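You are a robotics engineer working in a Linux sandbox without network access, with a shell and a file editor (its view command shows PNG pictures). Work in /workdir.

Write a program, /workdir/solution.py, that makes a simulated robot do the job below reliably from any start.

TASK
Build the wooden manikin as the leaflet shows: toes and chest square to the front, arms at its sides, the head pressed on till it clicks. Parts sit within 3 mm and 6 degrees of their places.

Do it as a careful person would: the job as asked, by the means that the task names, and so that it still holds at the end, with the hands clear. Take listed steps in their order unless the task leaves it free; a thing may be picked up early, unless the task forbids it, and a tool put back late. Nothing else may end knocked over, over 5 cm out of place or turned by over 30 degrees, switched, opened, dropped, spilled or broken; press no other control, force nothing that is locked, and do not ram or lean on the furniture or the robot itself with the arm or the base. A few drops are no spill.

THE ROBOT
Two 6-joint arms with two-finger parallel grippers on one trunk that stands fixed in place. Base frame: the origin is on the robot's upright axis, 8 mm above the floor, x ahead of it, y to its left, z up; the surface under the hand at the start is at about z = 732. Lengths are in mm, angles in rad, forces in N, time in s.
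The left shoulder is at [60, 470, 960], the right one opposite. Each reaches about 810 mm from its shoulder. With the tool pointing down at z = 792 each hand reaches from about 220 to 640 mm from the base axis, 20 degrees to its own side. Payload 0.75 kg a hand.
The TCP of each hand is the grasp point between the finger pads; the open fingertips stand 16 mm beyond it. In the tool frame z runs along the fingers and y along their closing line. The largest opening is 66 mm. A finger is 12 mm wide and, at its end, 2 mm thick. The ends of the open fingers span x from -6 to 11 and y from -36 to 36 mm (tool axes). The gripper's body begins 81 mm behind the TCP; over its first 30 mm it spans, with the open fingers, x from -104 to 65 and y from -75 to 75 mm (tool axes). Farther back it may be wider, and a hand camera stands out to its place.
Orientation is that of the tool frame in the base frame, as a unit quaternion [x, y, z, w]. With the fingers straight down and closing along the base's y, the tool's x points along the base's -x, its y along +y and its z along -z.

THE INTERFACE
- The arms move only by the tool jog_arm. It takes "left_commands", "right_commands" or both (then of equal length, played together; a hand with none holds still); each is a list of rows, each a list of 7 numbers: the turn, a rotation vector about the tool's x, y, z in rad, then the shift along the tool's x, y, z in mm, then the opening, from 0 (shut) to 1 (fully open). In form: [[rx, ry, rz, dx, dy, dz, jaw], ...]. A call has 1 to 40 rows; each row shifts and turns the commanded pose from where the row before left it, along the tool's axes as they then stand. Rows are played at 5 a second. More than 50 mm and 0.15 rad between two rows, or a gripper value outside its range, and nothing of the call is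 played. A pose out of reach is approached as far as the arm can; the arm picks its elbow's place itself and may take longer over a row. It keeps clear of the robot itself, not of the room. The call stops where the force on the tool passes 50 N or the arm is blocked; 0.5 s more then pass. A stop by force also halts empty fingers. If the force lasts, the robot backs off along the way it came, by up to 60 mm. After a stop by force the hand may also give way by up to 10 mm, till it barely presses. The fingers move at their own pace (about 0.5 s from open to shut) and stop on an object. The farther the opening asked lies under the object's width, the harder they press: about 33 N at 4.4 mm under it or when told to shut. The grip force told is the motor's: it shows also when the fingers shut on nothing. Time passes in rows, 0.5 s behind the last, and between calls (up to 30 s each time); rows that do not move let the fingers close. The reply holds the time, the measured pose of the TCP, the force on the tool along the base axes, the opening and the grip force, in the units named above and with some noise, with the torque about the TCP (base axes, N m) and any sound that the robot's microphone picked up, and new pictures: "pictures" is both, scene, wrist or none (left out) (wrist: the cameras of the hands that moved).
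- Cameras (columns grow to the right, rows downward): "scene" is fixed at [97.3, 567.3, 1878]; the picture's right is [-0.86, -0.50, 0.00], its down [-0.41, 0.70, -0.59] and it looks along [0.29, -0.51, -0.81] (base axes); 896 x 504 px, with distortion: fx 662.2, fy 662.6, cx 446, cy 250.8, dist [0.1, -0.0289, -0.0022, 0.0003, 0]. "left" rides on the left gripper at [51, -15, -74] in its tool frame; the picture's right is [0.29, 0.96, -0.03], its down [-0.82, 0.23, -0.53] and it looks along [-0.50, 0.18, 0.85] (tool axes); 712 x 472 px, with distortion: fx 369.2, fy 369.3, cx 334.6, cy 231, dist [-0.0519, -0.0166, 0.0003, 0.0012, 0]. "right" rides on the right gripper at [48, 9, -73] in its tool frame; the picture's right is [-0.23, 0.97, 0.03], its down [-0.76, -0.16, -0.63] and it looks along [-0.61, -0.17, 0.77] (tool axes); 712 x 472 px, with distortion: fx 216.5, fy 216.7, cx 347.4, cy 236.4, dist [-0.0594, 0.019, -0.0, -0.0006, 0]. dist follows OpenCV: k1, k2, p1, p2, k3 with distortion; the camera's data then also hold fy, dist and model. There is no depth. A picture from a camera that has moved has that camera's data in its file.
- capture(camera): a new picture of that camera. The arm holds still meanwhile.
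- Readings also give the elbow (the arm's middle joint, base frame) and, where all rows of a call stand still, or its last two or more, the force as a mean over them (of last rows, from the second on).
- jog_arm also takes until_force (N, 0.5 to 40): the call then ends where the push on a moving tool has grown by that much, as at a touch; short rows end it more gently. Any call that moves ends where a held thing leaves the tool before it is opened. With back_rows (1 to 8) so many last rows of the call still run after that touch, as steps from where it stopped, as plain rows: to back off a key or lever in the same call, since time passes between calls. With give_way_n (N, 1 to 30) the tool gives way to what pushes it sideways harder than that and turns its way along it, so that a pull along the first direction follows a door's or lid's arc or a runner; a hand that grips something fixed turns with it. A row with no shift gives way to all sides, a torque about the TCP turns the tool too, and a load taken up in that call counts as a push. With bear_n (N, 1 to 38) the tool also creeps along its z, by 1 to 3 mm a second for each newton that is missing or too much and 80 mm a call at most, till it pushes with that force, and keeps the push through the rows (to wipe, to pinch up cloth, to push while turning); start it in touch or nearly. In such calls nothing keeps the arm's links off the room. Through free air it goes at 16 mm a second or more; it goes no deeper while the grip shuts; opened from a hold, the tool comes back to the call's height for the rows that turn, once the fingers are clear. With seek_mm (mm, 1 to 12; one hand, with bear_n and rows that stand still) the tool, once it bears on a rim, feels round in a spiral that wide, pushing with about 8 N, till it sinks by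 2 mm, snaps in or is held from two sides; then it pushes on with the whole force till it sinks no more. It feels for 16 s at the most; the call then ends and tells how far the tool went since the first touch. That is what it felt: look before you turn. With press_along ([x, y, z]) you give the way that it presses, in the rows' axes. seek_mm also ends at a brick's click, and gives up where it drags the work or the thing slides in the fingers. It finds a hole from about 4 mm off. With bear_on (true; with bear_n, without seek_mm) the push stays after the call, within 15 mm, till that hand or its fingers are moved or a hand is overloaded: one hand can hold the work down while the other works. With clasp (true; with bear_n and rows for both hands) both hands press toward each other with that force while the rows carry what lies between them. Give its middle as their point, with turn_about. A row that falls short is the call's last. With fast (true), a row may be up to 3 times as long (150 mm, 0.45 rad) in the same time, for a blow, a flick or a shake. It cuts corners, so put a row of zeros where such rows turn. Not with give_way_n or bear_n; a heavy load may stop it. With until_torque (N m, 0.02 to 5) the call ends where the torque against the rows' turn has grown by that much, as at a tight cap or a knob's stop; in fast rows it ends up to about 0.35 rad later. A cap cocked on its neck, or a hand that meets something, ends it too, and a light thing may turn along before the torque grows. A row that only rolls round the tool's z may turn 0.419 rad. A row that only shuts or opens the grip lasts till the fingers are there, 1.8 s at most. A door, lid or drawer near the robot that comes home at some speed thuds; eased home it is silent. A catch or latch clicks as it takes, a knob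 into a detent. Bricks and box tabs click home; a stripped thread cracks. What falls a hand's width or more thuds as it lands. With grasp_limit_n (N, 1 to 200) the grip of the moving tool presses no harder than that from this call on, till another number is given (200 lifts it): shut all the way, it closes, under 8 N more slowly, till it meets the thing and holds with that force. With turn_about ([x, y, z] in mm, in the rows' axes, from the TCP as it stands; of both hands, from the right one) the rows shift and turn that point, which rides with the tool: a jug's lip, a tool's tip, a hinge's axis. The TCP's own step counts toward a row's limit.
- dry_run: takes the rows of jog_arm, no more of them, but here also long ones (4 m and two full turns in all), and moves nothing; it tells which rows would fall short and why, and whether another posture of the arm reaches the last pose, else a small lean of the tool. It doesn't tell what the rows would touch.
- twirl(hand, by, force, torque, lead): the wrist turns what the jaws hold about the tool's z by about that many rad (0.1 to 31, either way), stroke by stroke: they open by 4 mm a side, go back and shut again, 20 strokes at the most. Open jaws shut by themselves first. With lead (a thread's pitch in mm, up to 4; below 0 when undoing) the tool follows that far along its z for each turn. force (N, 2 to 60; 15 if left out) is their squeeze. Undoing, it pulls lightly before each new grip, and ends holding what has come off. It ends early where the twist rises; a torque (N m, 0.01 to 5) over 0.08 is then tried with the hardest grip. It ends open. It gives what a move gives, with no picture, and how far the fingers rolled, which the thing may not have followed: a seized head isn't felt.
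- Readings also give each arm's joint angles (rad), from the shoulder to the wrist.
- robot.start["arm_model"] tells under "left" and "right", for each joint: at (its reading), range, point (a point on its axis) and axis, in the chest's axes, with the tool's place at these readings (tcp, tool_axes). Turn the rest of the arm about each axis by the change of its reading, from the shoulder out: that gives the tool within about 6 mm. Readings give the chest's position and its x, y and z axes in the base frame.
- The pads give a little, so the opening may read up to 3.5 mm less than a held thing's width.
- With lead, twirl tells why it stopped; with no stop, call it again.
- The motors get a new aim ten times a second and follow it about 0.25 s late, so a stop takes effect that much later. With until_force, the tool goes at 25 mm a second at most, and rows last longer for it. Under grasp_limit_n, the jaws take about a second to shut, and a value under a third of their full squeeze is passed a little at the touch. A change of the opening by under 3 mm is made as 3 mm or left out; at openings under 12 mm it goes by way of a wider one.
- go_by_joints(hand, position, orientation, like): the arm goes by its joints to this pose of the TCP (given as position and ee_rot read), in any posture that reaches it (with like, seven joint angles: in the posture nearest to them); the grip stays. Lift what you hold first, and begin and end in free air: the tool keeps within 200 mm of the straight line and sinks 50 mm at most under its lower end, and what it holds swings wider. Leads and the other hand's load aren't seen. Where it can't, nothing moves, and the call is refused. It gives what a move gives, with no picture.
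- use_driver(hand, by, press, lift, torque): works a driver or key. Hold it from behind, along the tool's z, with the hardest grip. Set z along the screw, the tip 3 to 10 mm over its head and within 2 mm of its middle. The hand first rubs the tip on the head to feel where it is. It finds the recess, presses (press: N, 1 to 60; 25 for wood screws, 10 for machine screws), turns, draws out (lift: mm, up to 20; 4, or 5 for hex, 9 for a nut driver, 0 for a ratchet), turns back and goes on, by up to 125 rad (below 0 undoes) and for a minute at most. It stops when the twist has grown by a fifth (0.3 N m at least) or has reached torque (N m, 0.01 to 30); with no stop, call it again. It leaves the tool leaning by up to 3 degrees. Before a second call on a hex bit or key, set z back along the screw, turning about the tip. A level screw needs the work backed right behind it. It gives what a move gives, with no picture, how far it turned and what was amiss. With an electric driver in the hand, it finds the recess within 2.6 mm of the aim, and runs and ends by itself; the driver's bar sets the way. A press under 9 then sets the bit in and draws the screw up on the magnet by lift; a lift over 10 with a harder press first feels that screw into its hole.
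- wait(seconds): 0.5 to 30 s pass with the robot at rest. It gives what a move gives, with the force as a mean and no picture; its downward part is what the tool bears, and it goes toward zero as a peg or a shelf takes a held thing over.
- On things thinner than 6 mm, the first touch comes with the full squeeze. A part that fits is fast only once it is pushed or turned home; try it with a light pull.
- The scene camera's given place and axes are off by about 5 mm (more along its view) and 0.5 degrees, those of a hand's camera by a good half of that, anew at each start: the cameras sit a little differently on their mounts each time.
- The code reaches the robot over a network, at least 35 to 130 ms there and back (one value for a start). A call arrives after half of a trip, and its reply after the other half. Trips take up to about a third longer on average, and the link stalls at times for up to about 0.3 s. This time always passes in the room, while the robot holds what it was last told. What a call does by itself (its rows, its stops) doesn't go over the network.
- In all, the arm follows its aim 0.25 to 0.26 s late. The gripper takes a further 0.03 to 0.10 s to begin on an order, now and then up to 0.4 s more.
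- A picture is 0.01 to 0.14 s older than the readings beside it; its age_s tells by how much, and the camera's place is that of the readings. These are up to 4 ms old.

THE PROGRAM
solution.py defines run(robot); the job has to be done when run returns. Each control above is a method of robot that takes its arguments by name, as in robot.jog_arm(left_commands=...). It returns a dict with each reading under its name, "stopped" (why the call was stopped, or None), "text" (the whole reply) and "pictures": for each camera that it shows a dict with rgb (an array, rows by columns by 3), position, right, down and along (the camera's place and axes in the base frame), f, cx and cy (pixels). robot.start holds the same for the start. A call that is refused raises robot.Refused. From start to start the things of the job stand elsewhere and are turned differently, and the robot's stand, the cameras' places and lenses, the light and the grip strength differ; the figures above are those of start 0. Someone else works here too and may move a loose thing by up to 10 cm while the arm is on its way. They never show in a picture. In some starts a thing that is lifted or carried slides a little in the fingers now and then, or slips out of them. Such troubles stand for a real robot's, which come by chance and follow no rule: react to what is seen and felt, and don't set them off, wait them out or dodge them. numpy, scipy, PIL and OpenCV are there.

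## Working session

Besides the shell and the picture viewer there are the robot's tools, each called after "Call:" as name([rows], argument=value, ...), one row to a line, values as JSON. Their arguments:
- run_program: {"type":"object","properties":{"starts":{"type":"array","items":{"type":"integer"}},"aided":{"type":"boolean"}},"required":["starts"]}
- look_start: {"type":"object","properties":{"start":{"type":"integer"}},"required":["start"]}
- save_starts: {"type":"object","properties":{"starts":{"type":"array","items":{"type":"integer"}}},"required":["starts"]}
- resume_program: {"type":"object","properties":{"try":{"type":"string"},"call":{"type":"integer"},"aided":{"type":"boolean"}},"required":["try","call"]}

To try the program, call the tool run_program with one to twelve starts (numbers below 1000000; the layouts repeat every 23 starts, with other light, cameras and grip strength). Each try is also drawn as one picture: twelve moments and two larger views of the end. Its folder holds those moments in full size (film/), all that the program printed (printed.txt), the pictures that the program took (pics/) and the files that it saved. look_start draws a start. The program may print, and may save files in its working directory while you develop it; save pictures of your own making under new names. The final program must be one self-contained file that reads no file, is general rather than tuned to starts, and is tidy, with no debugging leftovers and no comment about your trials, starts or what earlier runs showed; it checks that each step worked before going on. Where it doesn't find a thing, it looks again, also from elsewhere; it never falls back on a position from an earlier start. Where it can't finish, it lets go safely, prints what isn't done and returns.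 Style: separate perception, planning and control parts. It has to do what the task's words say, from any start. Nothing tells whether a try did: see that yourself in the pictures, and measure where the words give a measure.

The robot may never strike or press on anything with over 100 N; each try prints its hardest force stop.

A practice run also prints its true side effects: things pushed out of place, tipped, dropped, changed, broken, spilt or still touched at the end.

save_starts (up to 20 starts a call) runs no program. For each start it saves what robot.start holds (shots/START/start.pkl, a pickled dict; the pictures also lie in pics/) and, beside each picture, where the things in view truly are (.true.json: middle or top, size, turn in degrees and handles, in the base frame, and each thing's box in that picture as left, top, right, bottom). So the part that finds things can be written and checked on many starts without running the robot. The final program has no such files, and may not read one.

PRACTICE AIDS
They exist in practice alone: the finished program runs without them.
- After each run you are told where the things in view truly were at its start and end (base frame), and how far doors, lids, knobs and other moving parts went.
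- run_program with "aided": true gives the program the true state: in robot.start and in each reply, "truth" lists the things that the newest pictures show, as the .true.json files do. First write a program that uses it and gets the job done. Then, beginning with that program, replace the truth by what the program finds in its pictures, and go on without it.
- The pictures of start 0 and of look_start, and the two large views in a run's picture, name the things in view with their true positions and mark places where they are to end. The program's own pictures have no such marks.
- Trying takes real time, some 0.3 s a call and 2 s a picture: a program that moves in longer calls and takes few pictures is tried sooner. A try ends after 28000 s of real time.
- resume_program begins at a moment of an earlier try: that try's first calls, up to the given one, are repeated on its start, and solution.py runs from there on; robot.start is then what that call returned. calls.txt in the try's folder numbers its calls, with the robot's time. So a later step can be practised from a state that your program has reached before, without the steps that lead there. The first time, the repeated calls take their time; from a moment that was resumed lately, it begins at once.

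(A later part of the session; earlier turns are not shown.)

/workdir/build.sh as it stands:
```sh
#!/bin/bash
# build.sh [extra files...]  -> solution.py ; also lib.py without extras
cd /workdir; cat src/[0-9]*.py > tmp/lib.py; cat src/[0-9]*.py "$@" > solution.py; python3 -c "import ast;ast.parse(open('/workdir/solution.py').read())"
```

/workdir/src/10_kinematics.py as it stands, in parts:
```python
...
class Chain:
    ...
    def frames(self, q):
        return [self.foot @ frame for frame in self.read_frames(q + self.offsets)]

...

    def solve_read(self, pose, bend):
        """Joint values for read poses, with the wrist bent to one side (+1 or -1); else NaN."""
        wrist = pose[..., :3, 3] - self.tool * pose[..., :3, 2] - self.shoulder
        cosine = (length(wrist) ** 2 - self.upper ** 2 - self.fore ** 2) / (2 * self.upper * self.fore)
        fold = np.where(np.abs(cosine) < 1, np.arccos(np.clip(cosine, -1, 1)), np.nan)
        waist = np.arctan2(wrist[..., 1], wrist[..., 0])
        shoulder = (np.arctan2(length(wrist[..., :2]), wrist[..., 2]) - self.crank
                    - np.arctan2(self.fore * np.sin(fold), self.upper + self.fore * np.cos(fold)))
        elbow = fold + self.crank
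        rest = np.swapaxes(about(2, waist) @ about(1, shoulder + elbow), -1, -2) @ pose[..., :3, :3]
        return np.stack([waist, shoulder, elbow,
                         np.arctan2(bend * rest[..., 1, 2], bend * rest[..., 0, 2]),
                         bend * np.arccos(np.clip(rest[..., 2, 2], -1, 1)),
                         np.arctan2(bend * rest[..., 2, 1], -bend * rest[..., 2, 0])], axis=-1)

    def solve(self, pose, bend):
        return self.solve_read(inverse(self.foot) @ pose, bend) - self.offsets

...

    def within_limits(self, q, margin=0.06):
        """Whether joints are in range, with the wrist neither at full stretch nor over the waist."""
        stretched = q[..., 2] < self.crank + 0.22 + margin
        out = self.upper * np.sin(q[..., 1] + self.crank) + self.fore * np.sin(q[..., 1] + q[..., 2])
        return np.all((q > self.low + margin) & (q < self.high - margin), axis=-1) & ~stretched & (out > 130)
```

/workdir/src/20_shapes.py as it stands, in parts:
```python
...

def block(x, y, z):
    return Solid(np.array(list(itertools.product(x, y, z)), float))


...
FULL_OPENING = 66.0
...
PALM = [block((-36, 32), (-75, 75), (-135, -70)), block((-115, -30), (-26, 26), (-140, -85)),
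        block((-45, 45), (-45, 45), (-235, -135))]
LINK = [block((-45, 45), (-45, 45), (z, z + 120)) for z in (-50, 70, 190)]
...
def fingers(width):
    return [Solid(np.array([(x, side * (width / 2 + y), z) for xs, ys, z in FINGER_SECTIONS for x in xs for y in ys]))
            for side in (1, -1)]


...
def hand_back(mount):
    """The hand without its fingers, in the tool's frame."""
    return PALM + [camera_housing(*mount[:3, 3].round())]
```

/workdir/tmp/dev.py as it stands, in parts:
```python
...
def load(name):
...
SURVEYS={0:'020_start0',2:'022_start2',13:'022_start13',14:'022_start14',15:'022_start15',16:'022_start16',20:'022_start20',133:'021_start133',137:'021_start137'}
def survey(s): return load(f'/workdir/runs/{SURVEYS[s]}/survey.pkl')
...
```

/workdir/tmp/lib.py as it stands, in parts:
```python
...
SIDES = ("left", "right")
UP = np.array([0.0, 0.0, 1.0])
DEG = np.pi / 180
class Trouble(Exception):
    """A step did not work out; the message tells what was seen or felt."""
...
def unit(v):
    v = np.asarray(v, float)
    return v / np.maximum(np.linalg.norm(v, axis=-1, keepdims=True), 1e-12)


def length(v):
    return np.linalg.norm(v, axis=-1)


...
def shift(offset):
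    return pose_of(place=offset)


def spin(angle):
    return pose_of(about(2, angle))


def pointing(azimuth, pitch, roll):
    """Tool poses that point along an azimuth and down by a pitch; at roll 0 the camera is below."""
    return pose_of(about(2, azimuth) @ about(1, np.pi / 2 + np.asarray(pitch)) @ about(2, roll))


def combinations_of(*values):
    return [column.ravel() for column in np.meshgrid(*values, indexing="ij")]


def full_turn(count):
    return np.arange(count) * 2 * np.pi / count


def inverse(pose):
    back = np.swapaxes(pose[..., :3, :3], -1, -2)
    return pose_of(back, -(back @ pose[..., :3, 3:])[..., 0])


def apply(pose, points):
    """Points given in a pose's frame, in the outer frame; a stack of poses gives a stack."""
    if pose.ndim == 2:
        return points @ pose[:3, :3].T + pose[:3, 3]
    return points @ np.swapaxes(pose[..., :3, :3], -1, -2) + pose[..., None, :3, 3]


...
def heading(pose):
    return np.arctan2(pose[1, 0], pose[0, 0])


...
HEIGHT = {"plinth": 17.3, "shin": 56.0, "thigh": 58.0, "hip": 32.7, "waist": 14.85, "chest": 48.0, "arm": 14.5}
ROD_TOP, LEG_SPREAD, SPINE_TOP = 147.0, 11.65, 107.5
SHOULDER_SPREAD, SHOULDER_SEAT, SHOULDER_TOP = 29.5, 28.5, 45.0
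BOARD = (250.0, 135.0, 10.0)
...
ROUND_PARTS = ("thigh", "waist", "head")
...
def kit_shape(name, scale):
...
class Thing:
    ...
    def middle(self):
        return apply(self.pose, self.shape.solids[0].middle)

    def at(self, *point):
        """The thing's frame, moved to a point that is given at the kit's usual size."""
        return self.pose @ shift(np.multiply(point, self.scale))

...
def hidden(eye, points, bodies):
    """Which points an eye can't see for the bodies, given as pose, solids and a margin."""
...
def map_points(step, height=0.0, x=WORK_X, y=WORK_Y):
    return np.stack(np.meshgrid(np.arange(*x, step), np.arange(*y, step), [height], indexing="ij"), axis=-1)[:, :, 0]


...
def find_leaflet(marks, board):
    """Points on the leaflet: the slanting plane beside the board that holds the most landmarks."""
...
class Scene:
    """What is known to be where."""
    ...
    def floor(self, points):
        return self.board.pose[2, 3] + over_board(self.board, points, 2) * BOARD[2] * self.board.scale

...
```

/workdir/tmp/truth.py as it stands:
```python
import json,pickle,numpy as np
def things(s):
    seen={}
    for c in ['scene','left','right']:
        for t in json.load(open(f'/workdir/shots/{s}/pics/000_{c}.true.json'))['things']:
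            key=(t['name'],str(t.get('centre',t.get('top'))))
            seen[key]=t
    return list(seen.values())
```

View /workdir/tmp/m1.png

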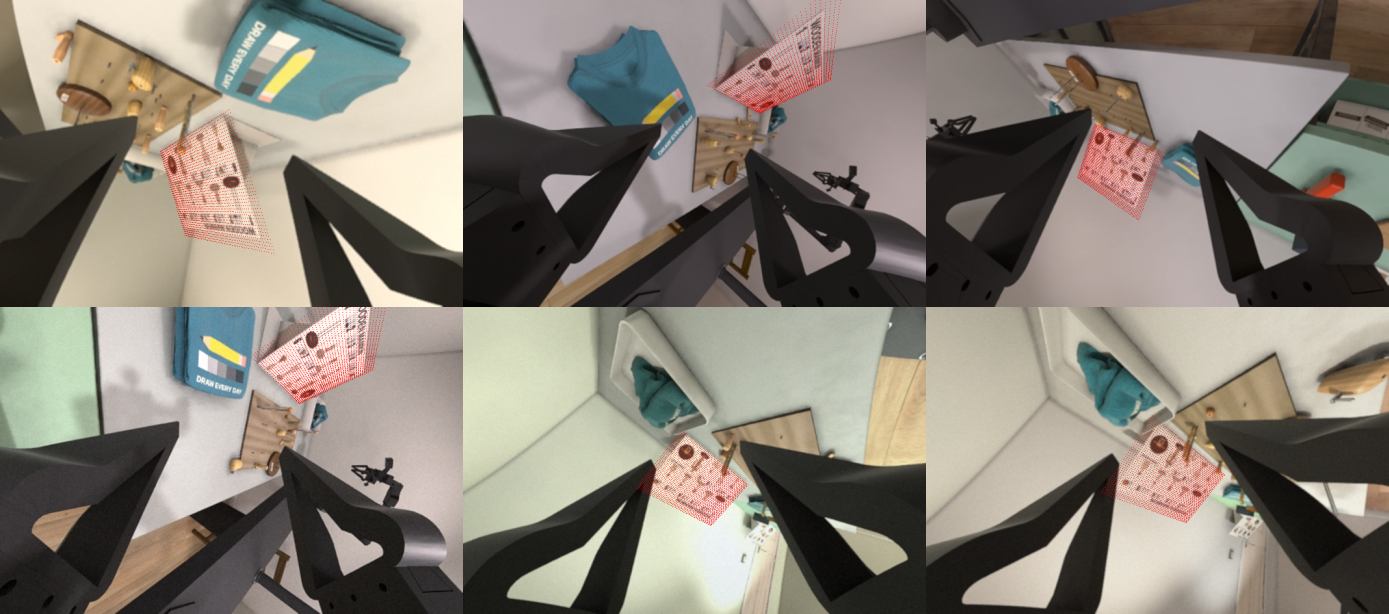

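```bash
cd /workdir && cat > src/40_planning.py <<'E'
# ======================================================================================
# Planning: free space and views
# ======================================================================================

class Room:
    """What an arm has to keep clear of: points on things, the surface below and the trunk."""
    PLENTY, TRUNK_FRONT = 30.0, 120.0

    def __init__(self, points, floor):
        self.points, self.floor, self.tree = points, floor, cKDTree(points)

    def gaps(self, solids, poses, least=-np.inf):
        """The smallest gap of solids at each of some poses; the search ends once one is under least."""
        poses = poses.reshape(-1, 4, 4)
        gaps = np.full(len(poses), self.PLENTY)
        for solid in solids:
            if solid not in LINK:
                corners = apply(poses, solid.corners)
                gaps = np.minimum(gaps, np.minimum(corners[..., 2] - self.floor(corners), corners[..., 0] - self.TRUNK_FRONT).min(axis=1))
            if np.any(gaps < least):
                break
            middles = cKDTree(apply(poses, solid.middle[None])[:, 0])
            pairs = middles.sparse_distance_matrix(self.tree, solid.radius + max(gaps.max(), 0), output_type="ndarray")
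            for index in np.unique(pairs["i"]):
                near = self.points[pairs["j"][pairs["i"] == index]]
                gaps[index] = min(gaps[index], solid.distance((near - poses[index, :3, 3]) @ poses[index, :3, :3]).min())
        return gaps

    def arm_gaps(self, arm, path, front, least=-np.inf):
        """The gaps of an arm, with the given solids in front of its hand, along a joint path."""
        upper, fore, tool = arm.chain.frames(path)
        gaps = self.gaps(front + hand_back(arm.mount), tool, least)
        if np.any(gaps < least):
            return gaps
        return np.minimum.reduce([gaps, self.gaps(LINK, upper, least), self.gaps(LINK, fore, least)])

    def is_free(self, arm, path, margin):
        return arm.chain.within_limits(path, 0.0).all() and np.all(self.arm_gaps(arm, path, arm.front, margin) >= margin)


def arm_points(arm):
    upper, fore, tool = arm.chain.frames(arm.q)
    return np.concatenate([apply(pose, coarse_skin(solid))
                           for pose, solids in ((upper, LINK), (fore, LINK), (tool, arm.front + hand_back(arm.mount)))
                           for solid in solids])


def joint_path(waypoints):
    """Joint values about 30 mm apart, straight in joint space from one waypoint to the next."""
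    return np.concatenate([np.linspace(a, b, 2 + int(np.abs(b - a) @ [700, 700, 500, 200, 250, 110] / 30))[1:]
                           for a, b in itertools.pairwise(waypoints)])


def find_route(arm, goal, room):
    """A joint path from where the arm is to the goal, going over or round what is in the way."""
    ends = np.array([arm.q, goal])
    tight, places = room.arm_gaps(arm, ends, arm.front) - 2, arm.chain.pose(ends)[:, :3, 3]
    chance = np.random.default_rng(0)
    for attempt in range(150):
        lift = 0.1 * (attempt % 7)
        vias = ends + lift * np.array([0, -1, 0.4 * (attempt // 7 % 3), 0, 0, 0])
        vias += chance.normal(0, 0.5 * lift, vias.shape) * (attempt >= 21)
        vias[:, 4] = np.maximum(vias[:, 4], ends[:, 4].clip(max=0.25))
        path = joint_path([arm.q, *vias[:2 * (lift > 0)], goal])
        away = length(arm.chain.pose(path)[:, None, :3, 3] - places)
        if room.is_free(arm, path, (tight + 0.2 * np.maximum(away - 40, 0)).min(axis=1).clip(max=25 - 0.1 * attempt)):
            return path
    raise Trouble(f"the {arm.side} arm finds no free way")


def rest_posture(arm):
    return arm.chain.solve_read(shift(arm.chain.shoulder + [270, 0, 120]) @ pointing(0, 1.4, 0))


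def strain(arm, q):
    """How awkward postures are; infinite for those that the arm can't take."""
    chain = arm.chain
    cost = (0.4 * q[..., 3] ** 2 + 4 * np.maximum(0.7 - q[..., 4], 0) + 3 * np.maximum(chain.crank + 0.7 - q[..., 2], 0)
            + 4 * np.maximum(0.3 - np.minimum(q - chain.low, chain.high - q), 0).sum(axis=-1))
    return np.where(chain.within_limits(q) & (np.abs(q[..., 3]) < 2.2), cost, np.inf)


def shortest_tour(start, postures):
    tour, left = [start], list(postures)
    while left:
        tour.append(left.pop(int(np.argmin(np.abs(left - tour[-1]) @ [2, 2, 2, 1, 1, 1]))))
    return tour[1:]


def survey_postures(arm, targets, room, chance):
    """One posture for each target that looks at it from well above, all as unlike as can be."""
    chosen, count = [], 400
    for target in targets:
        azimuth = np.arctan2(*(target - arm.chain.shoulder)[1::-1]) + chance.uniform(-1.5, 1.5, count)
        poses = (shift(target) @ pointing(azimuth, chance.uniform(0.6, 1.6, count), chance.uniform(-3, 3, count))
                 @ shift(np.outer(chance.uniform(220, 380, count), [0.2, 0, -1])))
        q = arm.chain.solve(poses[(poses[:, 0, 3] > 180) & (np.abs(poses[:, 1, 3]) < 480)])
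        q = q[strain(arm, q) < 3]
        if chosen:
            q = q[np.argsort(-length((q[:, None] - chosen) * [3, 2, 2, 1, 2, 0.5]).min(axis=1))]
        chosen += itertools.islice((one for one in q if room.is_free(arm, one, 29)), 1)
    return shortest_tour(arm.q, chosen)


def view_postures(arm, probes, covers, earlier, room):
    """Postures, best first, that show some points from near by and from a new side."""
    target = probes.mean(axis=0)
    azimuth, pitch, roll, distance = combinations_of(full_turn(24), np.arange(0.0, 1.5, 0.2), full_turn(6), [55, 85, 125, 180])
    poses = shift(target) @ pointing(azimuth, pitch, roll) @ shift(np.outer(distance, [0.3, 0, -1]))
    q, eyes = arm.chain.solve(poses), (poses @ arm.mount)[:, :3, 3]
    rays = unit(eyes - target)
    merit = np.mean([~hidden(probe, eyes, covers) for probe in probes], axis=0) ** 2 * (rays[:, 2] > -0.1)
    merit *= (0.15 + np.min([length(np.cross(rays, unit(view.eye - target))) for view in earlier] + [length(rays[:, :2])], axis=0))
    merit /= length(eyes - target) * (1 + 0.1 * strain(arm, q) + 0.03 * np.nansum(np.abs(q - arm.q), axis=1))
    return (q[index] for index in np.argsort(-merit) if merit[index] > 0 and room.is_free(arm, q[index], 22))


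E
cat > src/42_grips.py <<'E'
# ======================================================================================
# Planning: grips and seats
# ======================================================================================

PICK_OPENING, RELEASE_OPENING = 16.0, 9.0     # how much wider than a part the fingers go
APPROACH, LIFT, HOVER = 45.0, 35.0, 20.0

# Where each thing may be pinched: the point, its width there, the headings from which the hand
# may come, and how much less this pinch is liked.
ALONG_X, ALONG_Y, ALL_ROUND = full_turn(2), full_turn(2) + np.pi / 2, full_turn(24)
PINCHES = {
    "plinth": [((0, 0, z), 26.9, ALONG_Y, 0) for z in (70, 130)],
    "shin": [((0, 0, 40), 16.4, ALL_ROUND, 0)],
    "thigh": [((0, 0, 46), 21.2, ALL_ROUND, 0)],
    "hip": [((0, 0, 10), 29.8, ALONG_X, 0), ((0, 0, 10), 47.7, ALONG_Y, 1.5), ((0, 0, 55), 3.6, full_turn(12), 8)],
    "waist": [((0, 0, 8), 21.5, ALL_ROUND, 0)],
    "chest": [((0, 0, 38), 28.0, ALONG_X, 0)],
    "arm": [((12.6, 0, -7), 12.2, np.arange(150, 211, 15) * DEG, 0),
            ((0, 0, 7.25), 14.7, np.add.outer(ALONG_X, [-0.15, 0, 0.15]).ravel(), 0.5)],
    "head": [((0, 0, 30), 25.6, ALL_ROUND, 0)],
}


@dataclass(frozen=True)
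class Step:
    """A step of the leaflet: the part, and the figure's side (+1 or -1) where there are two."""
    name: str
    side: int = 0


HIP, CHEST, HEAD = Step("hip"), Step("chest"), Step("head")
STEPS = [Step("shin", 1), Step("shin", -1), Step("thigh", 1), Step("thigh", -1), HIP, Step("waist"), CHEST,
         Step("arm", 1), Step("arm", -1), HEAD]


@dataclass
class Seat:
    """The poses in which a part may end, and the thing whose pin rises so far above them."""
    poses: np.ndarray
    rise: float = 0.0
    owner: Thing = None

    def nearest(self, part):
        """The allowed pose that asks the least turn of the part."""
        turns = np.array([heading(inverse(pose) @ part.pose) for pose in self.poses])
        best = np.abs(turns).argmin()
        return self.poses[best] @ spin(turns[best] * (part.name in ROUND_PARTS and self.owner is not None))


def seat_for(scene, step):
    stack = np.cumsum([HEIGHT[name] for name in ("plinth", "shin", "thigh")]), np.cumsum([HEIGHT[name] for name in ("hip", "waist", "chest")])
    if step.name in ("shin", "thigh", "hip"):
        owner, x, z, top = scene.plinth, step.side * LEG_SPREAD, stack[0][("shin", "thigh", "hip").index(step.name)], ROD_TOP
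    elif step.name == "arm":
        owner, z, top = scene.built[CHEST], SHOULDER_SEAT, SHOULDER_TOP
        x = step.side * SHOULDER_SPREAD * np.sign(owner.pose[:3, 0] @ scene.plinth.pose[:3, 0])
    else:
        owner, x, z, top = scene.built[HIP], 0, stack[1][("waist", "chest", "head").index(step.name)], SPINE_TOP
    square = owner.at(x, 0, z) @ spin(heading(inverse(owner.pose) @ scene.plinth.pose))
    turns = {"shin": [0], "arm": [np.arccos(step.side)], "hip": ALONG_X, "chest": ALONG_X}.get(step.name, ALL_ROUND)
    return Seat(square @ spin(turns), (top - z) * owner.scale, owner)


@functools.lru_cache(maxsize=None)
def grips(name, scale):
    """The ways to hold a thing: tool poses in its frame, widths and costs."""
    shape, found = kit_shape(name, scale), []
    for point, width, headings, cost in PINCHES[name]:
        for azimuth, pitch, roll, depth in itertools.product(headings, np.arange(0, 91, 10) * DEG, ALONG_X, (5, 11)):
            hold = shift(np.multiply(point, scale)) @ pointing(azimuth, pitch, roll) @ shift([-4, 0, -depth])
            skin = apply(inverse(hold), shape.skin)
            if (min(solid.distance(skin).min() for solid in fingers(round(width * scale))) > -1.2
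                    and min(solid.distance(skin).min() for solid in PALM) > 6):
                found.append((hold, width * scale, cost + 0.15 * (depth - 5)))
    return [np.array(column) for column in zip(*found)]


@dataclass
class Transfer:
    """A way to bring a thing to its seat; the poses are those of the tool."""
    cost: float
    arm: "Arm"
    pick: np.ndarray
    place: np.ndarray
    width: float


class Station:
    """Rates tool poses that the hand comes to along its fingers and leaves upwards, or the reverse."""

    def __init__(self, arm, room, rise, opening):
        self.arm, self.room, self.opening, self.known = arm, room, opening, {}
        self.lifts = shift(np.linspace(0 * rise, rise, 2 + int(length(rise) / 30)))

    def paths(self, poses):
        poses = poses[..., None, :, :]
        return self.arm.chain.solve(np.concatenate([poses @ shift(np.outer([1, 0.6, 0.3], -UP * APPROACH)), self.lifts @ poses], axis=-3))

    def strain(self, poses):
        paths = self.paths(poses)
        return np.where(np.abs(np.diff(paths, axis=-2)).max(axis=(-2, -1)) < 0.4, strain(self.arm, paths).max(axis=-1), np.inf)

    def tightness(self, pose, width):
        key = (*pose[:3, :3].round(2).ravel(), *pose[:3, 3].round(), width)
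        if key not in self.known:
            gap = self.room.arm_gaps(self.arm, self.paths(pose), fingers(round(min(width + self.opening, FULL_OPENING))), 1).min()
            self.known[key] = np.inf if gap < 1 else 12 / (1 + min(gap, 12))
        return self.known[key]


def plan_transfer(part, seat, rooms):
    """The best way for one of the arms, each given with its room, to bring a thing to a seat."""
    holds, widths, costs = grips(part.name, part.scale)
    pose = part.pose @ spin(np.arctan2(part.pose[2, 1], part.pose[2, 0]) * (part.name in ROUND_PARTS))
    picks, places, best = pose @ holds, seat.poses @ holds[:, None], None
    for arm, room in rooms.items():
        source = Station(arm, room, UP * LIFT, PICK_OPENING)
        target = Station(arm, room, seat.poses[0, :3, 2] * (seat.rise + HOVER) if seat.owner else UP * HOVER, RELEASE_OPENING)
        bounds = (costs + 0.6 * source.strain(picks))[:, None].repeat(len(seat.poses), axis=1)
        for row in np.flatnonzero(np.isfinite(bounds[:, 0])):
            bounds[row] += target.strain(places[row])
        for grip, way in zip(*np.unravel_index(np.argsort(bounds, axis=None), bounds.shape)):
            cost = bounds[grip, way]
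            if not cost + 1.85 < (best.cost if best else np.inf):
                break
            cost += target.tightness(places[grip, way], widths[grip])
            if cost < np.inf:
                cost += source.tightness(picks[grip], widths[grip])
            if cost < (best.cost if best else np.inf):
                best = Transfer(cost, arm, picks[grip], places[grip, way], widths[grip])
    return best


def plinth_seat(scene):
    """A spot near the plinth where it stands level and well inside the board's edge."""
    board, plinth = scene.board, scene.plinth
    spots = map_points(2.0, 0, (-46, 47), (-46, 47)).reshape(-1, 3)
    spots = spots[length(spots) < 44] + [*plinth.pose[:2, 3], board.at(0, 0, BOARD[2])[2, 3]]
    inside = (np.multiply(BOARD[:2], board.scale) - np.abs(apply(inverse(board.pose), spots)[:, :2])).min(axis=1)
    obstacles = scene.obstacles(without=plinth)
    obstacles = obstacles[np.abs(obstacles[:, 2] - spots[0, 2] - 20) < 17]
    gap = cKDTree(obstacles[:, :2]).query(spots[:, :2])[0] - 62 * plinth.scale
    cost = 30 / inside.clip(0.1, 25) + 15 / gap.clip(0.1, 25) + 0.005 * length(spots - plinth.pose[:3, 3])
    return Seat((shift(spots[cost.argmin()]) @ spin(heading(plinth.pose)))[None])


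E
python3 - <<'E'
p='src/10_kinematics.py';s=open(p).read()
s=s.replace('''    def solve_read(self, pose, bend):
        """Joint values for read poses, with the wrist bent to one side (+1 or -1); else NaN."""''','''    def solve_read(self, pose):
        """Joint values for read poses, elbow up and wrist bent forward; NaN if out of reach."""''').replace("bend * ","")
a=s.index('    def solve(self');b=s.index('    def within_limits')
s=s[:a]+'''    def solve(self, pose):
        return self.solve_read(inverse(self.foot) @ pose) - self.offsets

'''+s[b:]
s=s.replace('''with the wrist neither at full stretch nor over the waist."""
        stretched = q[..., 2] < self.crank + 0.22 + margin''','''with elbow and wrist bent and the wrist off the waist's axis."""
        stretched = (q[..., 2] < self.crank + 0.2 + margin) | (q[..., 4] < 0.17 + margin)''').replace("(out > 130)","(out > 120 + 200 * margin)")
open(p,'w').write(s)
p='src/20_shapes.py';s=open(p).read()
s=s.replace('''def block(''','''@functools.lru_cache(maxsize=256)
def coarse_skin(solid):
    return solid.skin(8.0 if solid.radius < 70 else 15.0)


def block(''')
open(p,'w').write(s)
E
./build.sh; cd tmp; cat > h7.py <<'E'
from dev import *
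from truth import things
class FArm:
    def __init__(s,side,chain,mount): s.side,s.chain,s.mount=side,chain,mount;s.q=rest_posture(s);s.front=fingers(66)
def plan_all(s,sc,arms,verbose=True):
    def rooms(part): return {a:Room(np.r_[sc.obstacles(part),arm_points(arms[1-i])],sc.floor) for i,a in enumerate(arms)}
    def show(n,t,t0):
        print('  ',n,None if t is None else f'{t.arm.side[0]} {t.cost:.1f} w{t.width:.0f} pick {np.arcsin(-t.pick[2,2])/DEG:.0f} place {np.arcsin(-t.place[2,2])/DEG:.0f} cam{"v" if t.place[2,0]<0 else "^"} q{t.arm.chain.solve(t.place).round(1)}',round(time.time()-t0,1))
    t0=time.time();st=plinth_seat(sc);print(s,'plinth',(inverse(sc.board.pose)@st.poses[0])[:3,3]/sc.board.scale,round(length(st.poses[0,:3,3]-sc.plinth.pose[:3,3])))
    show('plinth',plan_transfer(sc.plinth,st,rooms(sc.plinth)),t0);sc.plinth.pose=st.poses[0]
    for step in STEPS:
        t0=time.time();st=seat_for(sc,step);o=[(plan_transfer(p,st,rooms(p)),p) for p in sc.loose if p.name==step.name]
        t,p=min(o,key=lambda e:e[0].cost if e[0] else 999)
        if verbose or t is None or t.cost>7: show(step.name,t,t0)
        p.pose=t.place@inverse(t.pick)@p.pose if t else st.poses[0];sc.loose.remove(p);sc.built[step]=p
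if __name__=='__main__':
  for s in [int(a) for a in sys.argv[1:]] or SURVEYS:
    V,L,A=survey(s);b,p=pickle.load(open(f'board{s}.pkl','rb'));F=pickle.load(open(f'parts{s}.pkl','rb'))
    plan_all(s,Scene(b,p,F,find_leaflet(L,b)),[FArm(h,*A[h]) for h in SIDES],s==0)
E
(timeout 500 python3 h7.py 0 2 13 14 > o1.txt & timeout 500 python3 h7.py 15 16 20 133 137 > o2.txt; wait; cat o1.txt o2.txt)
```

```text
0 plinth [  3.13 -88.31  10.3 ] 0
   plinth r 1.8 w28 pick 80 place 80 camv q[ 0.9  0.7  1.1 -0.   1.3  1.2] 0.4
   shin r 3.0 w17 pick 50 place 50 camv q[ 0.6  0.7  1.5  1.   0.9 -1.8] 0.8
   shin l 5.3 w17 pick 50 place 50 camv q[-0.8  0.9  1.1 -0.8  0.7  1.3] 0.3
   thigh r 1.9 w22 pick 70 place 70 camv q[ 0.7  0.5  1.5  0.4  0.9 -0.7] 0.4
   thigh l 4.1 w22 pick 50 place 50 camv q[-0.8  0.8  1.1 -0.7  0.8  1.2] 0.2
   hip r 5.2 w31 pick 60 place 60 cam^ q[0.7 0.4 1.6 0.6 0.7 2.3] 0.3
   waist l 8.9 w22 pick 48 place 50 camv q[-0.9  0.7  1.2 -0.4  0.7  0.7] 0.5
   chest None 0.0
   arm r 2.5 w13 pick 86 place 90 cam^ q[0.8 0.5 1.1 0.1 1.5 2.7] 0.3
   arm None 0.0
   head r 1.8 w26 pick 70 place 70 camv q[0.8 0.4 1.1 0.  1.2 0.4] 0.3
2 plinth [   2.96 -109.48   11.17] 8
   plinth l 1.8 w28 pick 70 place 70 camv q[-1.1  0.8  1.  -0.1  1.   0.1] 0.4
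   shin None 0.4
   hip r 9.9 w4 pick 80 place 80 cam^ q[ 1.   0.4  1.5 -0.1  1.3 -2. ] 0.3
   chest None 0.1
   arm None 0.0
13 plinth [ 155.57 -128.25   10.05] 16
   plinth r 1.9 w26 pick 82 place 90 camv q[ 0.8  0.3  1.9 -0.   1.  -0.7] 0.3
   thigh None 0.1
   waist None 0.7
   arm None 0.0
   head r 7.8 w25 pick 85 place 10 cam^ q[0.2 0.4 1.8 1.2 1.8 0.8] 0.8
14 plinth [ -59.13 -118.38   10.03] 43
   plinth l 1.9 w27 pick 72 place 80 camv q[-1.   0.7  1.   0.1  1.3 -1. ] 0.3
   shin r 10.2 w17 pick 50 place 50 camv q[ 0.7  0.8  1.3  0.8  1.2 -1.9] 0.1
15 plinth [  48.06 -116.06   10.31] 44
   plinth r 1.8 w25 pick 83 place 90 cam^ q[0.9 0.5 1.5 0.  1.1 2. ] 0.4
   shin None 0.0
   hip l 10.0 w3 pick 50 place 50 camv q[-1.2  0.7  1.1  0.5  0.8 -0.7] 0.3
   waist None 0.8
   chest None 0.0
   arm None 0.0
16 plinth [   7.82 -109.87    9.92] 15
   plinth r 1.8 w27 pick 90 place 90 camv q[ 0.9  0.4  1.7 -0.1  1.1 -0.7] 0.4
   hip r 9.8 w4 pick 80 place 80 camv q[ 0.8  0.2  1.7 -0.   1.  -0.2] 0.3
   chest None 0.0
20 plinth [ 11.55 -53.24   9.77] 12
   plinth l 2.0 w28 pick 60 place 60 camv q[-1.   0.8  1.   0.4  1.  -1.1] 0.3
   shin r 8.1 w17 pick 71 place 20 camv q[ 0.7  0.8  1.7  2.1  0.8 -2.6] 0.3
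   waist None 0.7
   chest None 0.1
   arm None 0.0
   head None 0.6
133 plinth [ -18.1  -109.88    9.88] 23
   plinth r 1.8 w27 pick 80 place 80 cam^ q[ 0.9  0.6  1.2 -0.   1.4 -0.5] 0.3
   shin None 0.4
   arm None 0.0
137 plinth [  -9.64 -108.5    10.04] 38
   plinth r 1.9 w25 pick 82 place 90 cam^ q[0.9 0.5 1.5 0.  1.2 0.7] 0.3
   shin None 0.5
   hip None 0.2
   chest None 0.1
   arm None 0.0
   head None 1.1
```

```bash
cd /workdir/tmp; cat > h8.py <<'E'
from h7 import *
import collections
for n in PINCHES:
    H,W,C=grips(n,1.0);print(n,{w:sorted(set((np.arcsin(-H[W==w][:,2,2].clip(-1,1))/DEG).round().astype(int).tolist())) for w in set(W.tolist())},len(H))
s=0
V,L,A=survey(s);b,p=pickle.load(open(f'board{s}.pkl','rb'));F=pickle.load(open(f'parts{s}.pkl','rb'))
a=FArm('left',*A['left']);c=a.chain;print(c.upper,c.fore,c.tool,c.offsets)
ch=[f for f in F if f.name=='chest'][0];H,W,C=grips('chest',ch.scale)
print(Station(a,None,UP*35,0).strain(ch.pose@H))
print(Station(a,None,UP*80,0).strain(p.at(0,0,179)@H))
print(c.solve(p.at(0,0,259)@H)[:40:4])
E
python3 h8.py
```

```text
plinth {26.9: [0, 10, 20, 30, 40, 50, 60, 70, 80, 90]} 140
shin {16.4: [0, 10, 20, 30, 40, 50, 60, 70, 80, 90]} 960
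thigh {21.2: [0, 10, 20, 30, 40, 50, 60, 70, 80, 90]} 960
hip {3.6: [0, 10, 20, 30, 40, 50, 60, 70, 80, 90], 29.8: [0, 10, 20, 30, 40, 50, 60], 47.7: [0, 10, 20, 30, 40, 50, 60]} 584
waist {21.5: [0, 10, 20, 30, 40, 50, 60, 70, 80, 90]} 960
chest {28.0: [0, 10, 20, 30, 40, 50, 60, 70, 80, 90]} 80
arm {12.2: [0, 10, 20, 30, 40, 50, 60, 70, 80, 90], 14.7: [0, 10, 20, 30, 40, 50, 60, 70, 80, 90]} 398
head {25.6: [0, 10, 20, 30, 40, 50, 60, 70, 80, 90]} 960
305.8164318672232 299.96974847474206 199.71527232537807 [-0.01 -0.01 -0.01  0.01 -0.04 -0.1 ]
[ inf  inf  inf  inf  inf  inf  inf  inf  inf  inf  inf  inf  inf  inf  inf  inf  inf  inf  inf  inf  inf  inf  inf  inf  inf  inf  inf  inf  inf  inf  inf  inf  inf
  inf  inf  inf 0.47 0.43 0.2  0.17  inf  inf  inf  inf  inf  inf  inf  inf  inf  inf  inf  inf  inf  inf  inf  inf  inf  inf  inf  inf  inf  inf  inf  inf 1.19 1.17
 1.29 1.28 0.05 0.03 0.16 0.13 0.   0.   0.28 0.29 0.2  0.17 0.47 0.43]
[1.27 1.27 1.28 1.28 1.   1.   1.01 1.01 0.72 0.72 0.73 0.73 0.72 0.68 0.6  0.56 1.45 1.41 1.19 1.15  inf  inf  inf  inf  inf  inf  inf  inf  inf  inf  inf  inf  inf
  inf  inf  inf  inf  inf  inf  inf  inf  inf  inf  inf  inf  inf  inf  inf  inf  inf  inf  inf  inf  inf  inf  inf  inf  inf  inf  inf  inf  inf  inf  inf  inf  inf
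  inf  inf  inf  inf  inf  inf  inf  inf  inf  inf  inf  inf  inf  inf]
[[-0.67  0.75  1.12 -1.71  1.2   2.  ]
 [-0.68  0.72  1.06 -1.48  1.15  1.82]
 [-0.69  0.71  0.95 -1.23  1.16  1.6 ]
 [-0.72  0.75  0.78 -0.98  1.23  1.38]
 [-0.75  0.86  0.48 -0.76  1.4   1.16]
 [-0.79   nan   nan   nan   nan   nan]
 [-0.84   nan   nan   nan   nan   nan]
 [-0.88   nan   nan   nan   nan   nan]
 [-0.93   nan   nan   nan   nan   nan]
 [-0.97   nan   nan   nan   nan   nan]]
```

```bash
cd /workdir && ls -la . src tmp | head -120 && wc -l src/*.py && cat build.sh
```

```text
.:
total 124
drwxr-xr-x 10 agent agent  4096 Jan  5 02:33 .
drwxr-xr-x 22 root  root   4096 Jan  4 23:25 ..
drwx------  3 agent agent  4096 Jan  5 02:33 .config
-rwxr-xr-x  1 agent agent   239 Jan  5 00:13 build.sh
drwxr-xr-x  2 agent agent  4096 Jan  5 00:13 old
drwxr-xr-x  2 agent agent  4096 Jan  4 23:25 pics
drwxr-xr-x 41 agent agent  4096 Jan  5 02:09 runs
drwxr-xr-x 37 agent agent  4096 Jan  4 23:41 shots
-rw-r--r--  1 agent agent 74143 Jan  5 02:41 solution.py
drwxr-xr-x  2 agent agent  4096 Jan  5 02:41 src
drwxr-xr-x  3 agent agent  4096 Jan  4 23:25 start0
drwxr-xr-x  3 agent agent  4096 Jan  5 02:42 tmp

src:
total 136
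drwxr-xr-x  2 agent agent  4096 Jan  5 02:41 .
drwxr-xr-x 10 agent agent  4096 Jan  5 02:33 ..
-rw-r--r--  1 agent agent  4062 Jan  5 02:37 00_head.py
-rw-r--r--  1 agent agent  4524 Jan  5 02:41 10_kinematics.py
-rw-r--r--  1 agent agent  7234 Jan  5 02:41 20_shapes.py
-rw-r--r--  1 agent agent  4717 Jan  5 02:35 22_manikin.py
-rw-r--r--  1 agent agent  8290 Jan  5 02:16 30_views.py
-rw-r--r--  1 agent agent  6133 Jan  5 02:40 32_fitting.py
-rw-r--r--  1 agent agent 16352 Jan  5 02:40 34_finding.py
-rw-r--r--  1 agent agent  6208 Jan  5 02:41 40_planning.py
-rw-r--r--  1 agent agent  7344 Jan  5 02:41 42_grips.py
-rw-r--r--  1 agent agent  9279 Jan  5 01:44 50_control.py
-rw-r--r--  1 agent agent  2313 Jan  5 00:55 dev_common.py
-rw-r--r--  1 agent agent  5352 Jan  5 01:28 e10.py
-rw-r--r--  1 agent agent  1083 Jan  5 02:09 e11.py
-rw-r--r--  1 agent agent   807 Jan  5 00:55 e7.py
-rw-r--r--  1 agent agent   909 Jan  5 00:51 e8.py
-rw-r--r--  1 agent agent  1295 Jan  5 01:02 e9.py
-rw-r--r--  1 agent agent  4512 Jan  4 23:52 x_base.py

tmp:
total 10936
drwxr-xr-x  3 agent agent    4096 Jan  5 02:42 .
drwxr-xr-x 10 agent agent    4096 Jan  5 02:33 ..
drwxr-xr-x  2 agent agent    4096 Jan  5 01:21 __pycache__
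-rw-r--r--  1 agent agent     464 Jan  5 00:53 a1.py
-rw-r--r--  1 agent agent     876 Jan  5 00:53 a2.py
-rw-r--r--  1 agent agent    4865 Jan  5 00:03 ba.py
-rw-r--r--  1 agent agent 3364583 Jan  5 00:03 ba1.pkl
-rw-r--r--  1 agent agent 3058511 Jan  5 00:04 ba12.pkl
-rw-r--r--  1 agent agent 3224015 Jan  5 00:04 ba17.pkl
-rw-r--r--  1 agent agent    1241 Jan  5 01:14 ba2.py
-rw-r--r--  1 agent agent     618 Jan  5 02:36 board0.pkl
-rw-r--r--  1 agent agent     618 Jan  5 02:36 board13.pkl
-rw-r--r--  1 agent agent     618 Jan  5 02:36 board133.pkl
-rw-r--r--  1 agent agent     618 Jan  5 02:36 board137.pkl
-rw-r--r--  1 agent agent     618 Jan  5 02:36 board14.pkl
-rw-r--r--  1 agent agent     618 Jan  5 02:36 board15.pkl
-rw-r--r--  1 agent agent     618 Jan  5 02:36 board16.pkl
-rw-r--r--  1 agent agent     618 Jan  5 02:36 board2.pkl
-rw-r--r--  1 agent agent     618 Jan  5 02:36 board20.pkl
-rw-r--r--  1 agent agent    3529 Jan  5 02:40 dev.py
-rw-r--r--  1 agent agent     558 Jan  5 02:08 f2.py
-rw-r--r--  1 agent agent    1683 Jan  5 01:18 fake.py
-rw-r--r--  1 agent agent     803 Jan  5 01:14 g1.py
-rw-r--r--  1 agent agent     663 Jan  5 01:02 g2.py
-rw-r--r--  1 agent agent    1066 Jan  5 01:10 g3.py
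-rw-r--r--  1 agent agent    1236 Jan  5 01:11 g4.py
-rw-r--r--  1 agent agent     785 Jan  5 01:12 g5.py
-rw-r--r--  1 agent agent    1089 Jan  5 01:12 g6.py
-rw-r--r--  1 agent agent     688 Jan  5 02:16 h1.py
-rw-r--r--  1 agent agent     567 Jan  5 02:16 h2.py
-rw-r--r--  1 agent agent    1112 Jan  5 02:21 h3.py
-rw-r--r--  1 agent agent     853 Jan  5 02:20 h4.py
-rw-r--r--  1 agent agent    1093 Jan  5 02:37 h5.py
-rw-r--r--  1 agent agent     394 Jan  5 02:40 h6.py
-rw-r--r--  1 agent agent    1527 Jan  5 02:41 h7.py
-rw-r--r--  1 agent agent     602 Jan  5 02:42 h8.py
-rw-r--r--  1 agent agent    2521 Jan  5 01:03 k2.py
-rw-r--r--  1 agent agent    3242 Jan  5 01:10 k3.py
-rw-r--r--  1 agent agent     171 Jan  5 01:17 k3_0.txt
-rw-r--r--  1 agent agent     171 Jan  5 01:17 k3_1.txt
-rw-r--r--  1 agent agent    2832 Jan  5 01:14 k4.py
-rw-r--r--  1 agent agent     971 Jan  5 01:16 k5.py
-rw-r--r--  1 agent agent    2738 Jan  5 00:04 kfit.py
-rw-r--r--  1 agent agent     676 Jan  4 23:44 kin0.py
-rw-r--r--  1 agent agent   74143 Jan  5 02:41 lib.py
-rw-r--r--  1 agent agent 1222240 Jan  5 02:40 m1.png
-rw-r--r--  1 agent agent     630 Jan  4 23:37 mont.py
-rw-r--r--  1 agent agent    1425 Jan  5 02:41 o1.txt
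-rw-r--r--  1 agent agent    1078 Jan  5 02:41 o2.txt
-rw-r--r--  1 agent agent    1600 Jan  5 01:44 p1.py
-rw-r--r--  1 agent agent    2387 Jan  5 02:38 parts0.pkl
-rw-r--r--  1 agent agent    2387 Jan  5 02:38 parts13.pkl
-rw-r--r--  1 agent agent    2387 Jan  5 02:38 parts133.pkl
-rw-r--r--  1 agent agent    2387 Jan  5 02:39 parts137.pkl
-rw-r--r--  1 agent agent    2387 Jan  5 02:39 parts14.pkl
-rw-r--r--  1 agent agent    2387 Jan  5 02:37 parts15.pkl
-rw-r--r--  1 agent agent    2387 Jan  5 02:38 parts16.pkl
-rw-r--r--  1 agent agent    2387 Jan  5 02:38 parts2.pkl
-rw-r--r--  1 agent agent    2387 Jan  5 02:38 parts20.pkl
-rw-r--r--  1 agent agent    1283 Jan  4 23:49 plot.py
-rw-r--r--  1 agent agent    1669 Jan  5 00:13 t_cal.py
-rw-r--r--  1 agent agent     304 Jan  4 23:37 truth.py
-rw-r--r--  1 agent agent    1000 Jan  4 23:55 v1.py
  134 src/00_head.py
   86 src/10_kinematics.py
  156 src/20_shapes.py
   97 src/22_manikin.py
  168 src/30_views.py
  109 src/32_fitting.py
  299 src/34_finding.py
  117 src/40_planning.py
  146 src/42_grips.py
  189 src/50_control.py
   38 src/dev_common.py
   71 src/e10.py
   19 src/e11.py
   17 src/e7.py
   16 src/e8.py
   20 src/e9.py
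   96 src/x_base.py
 1778 total
#!/bin/bash
# build.sh [extra files...]  -> solution.py ; also lib.py without extras
cd /workdir; cat src/[0-9]*.py > tmp/lib.py; cat src/[0-9]*.py "$@" > solution.py; python3 -c "import ast;ast.parse(open('/workdir/solution.py').read())"
```

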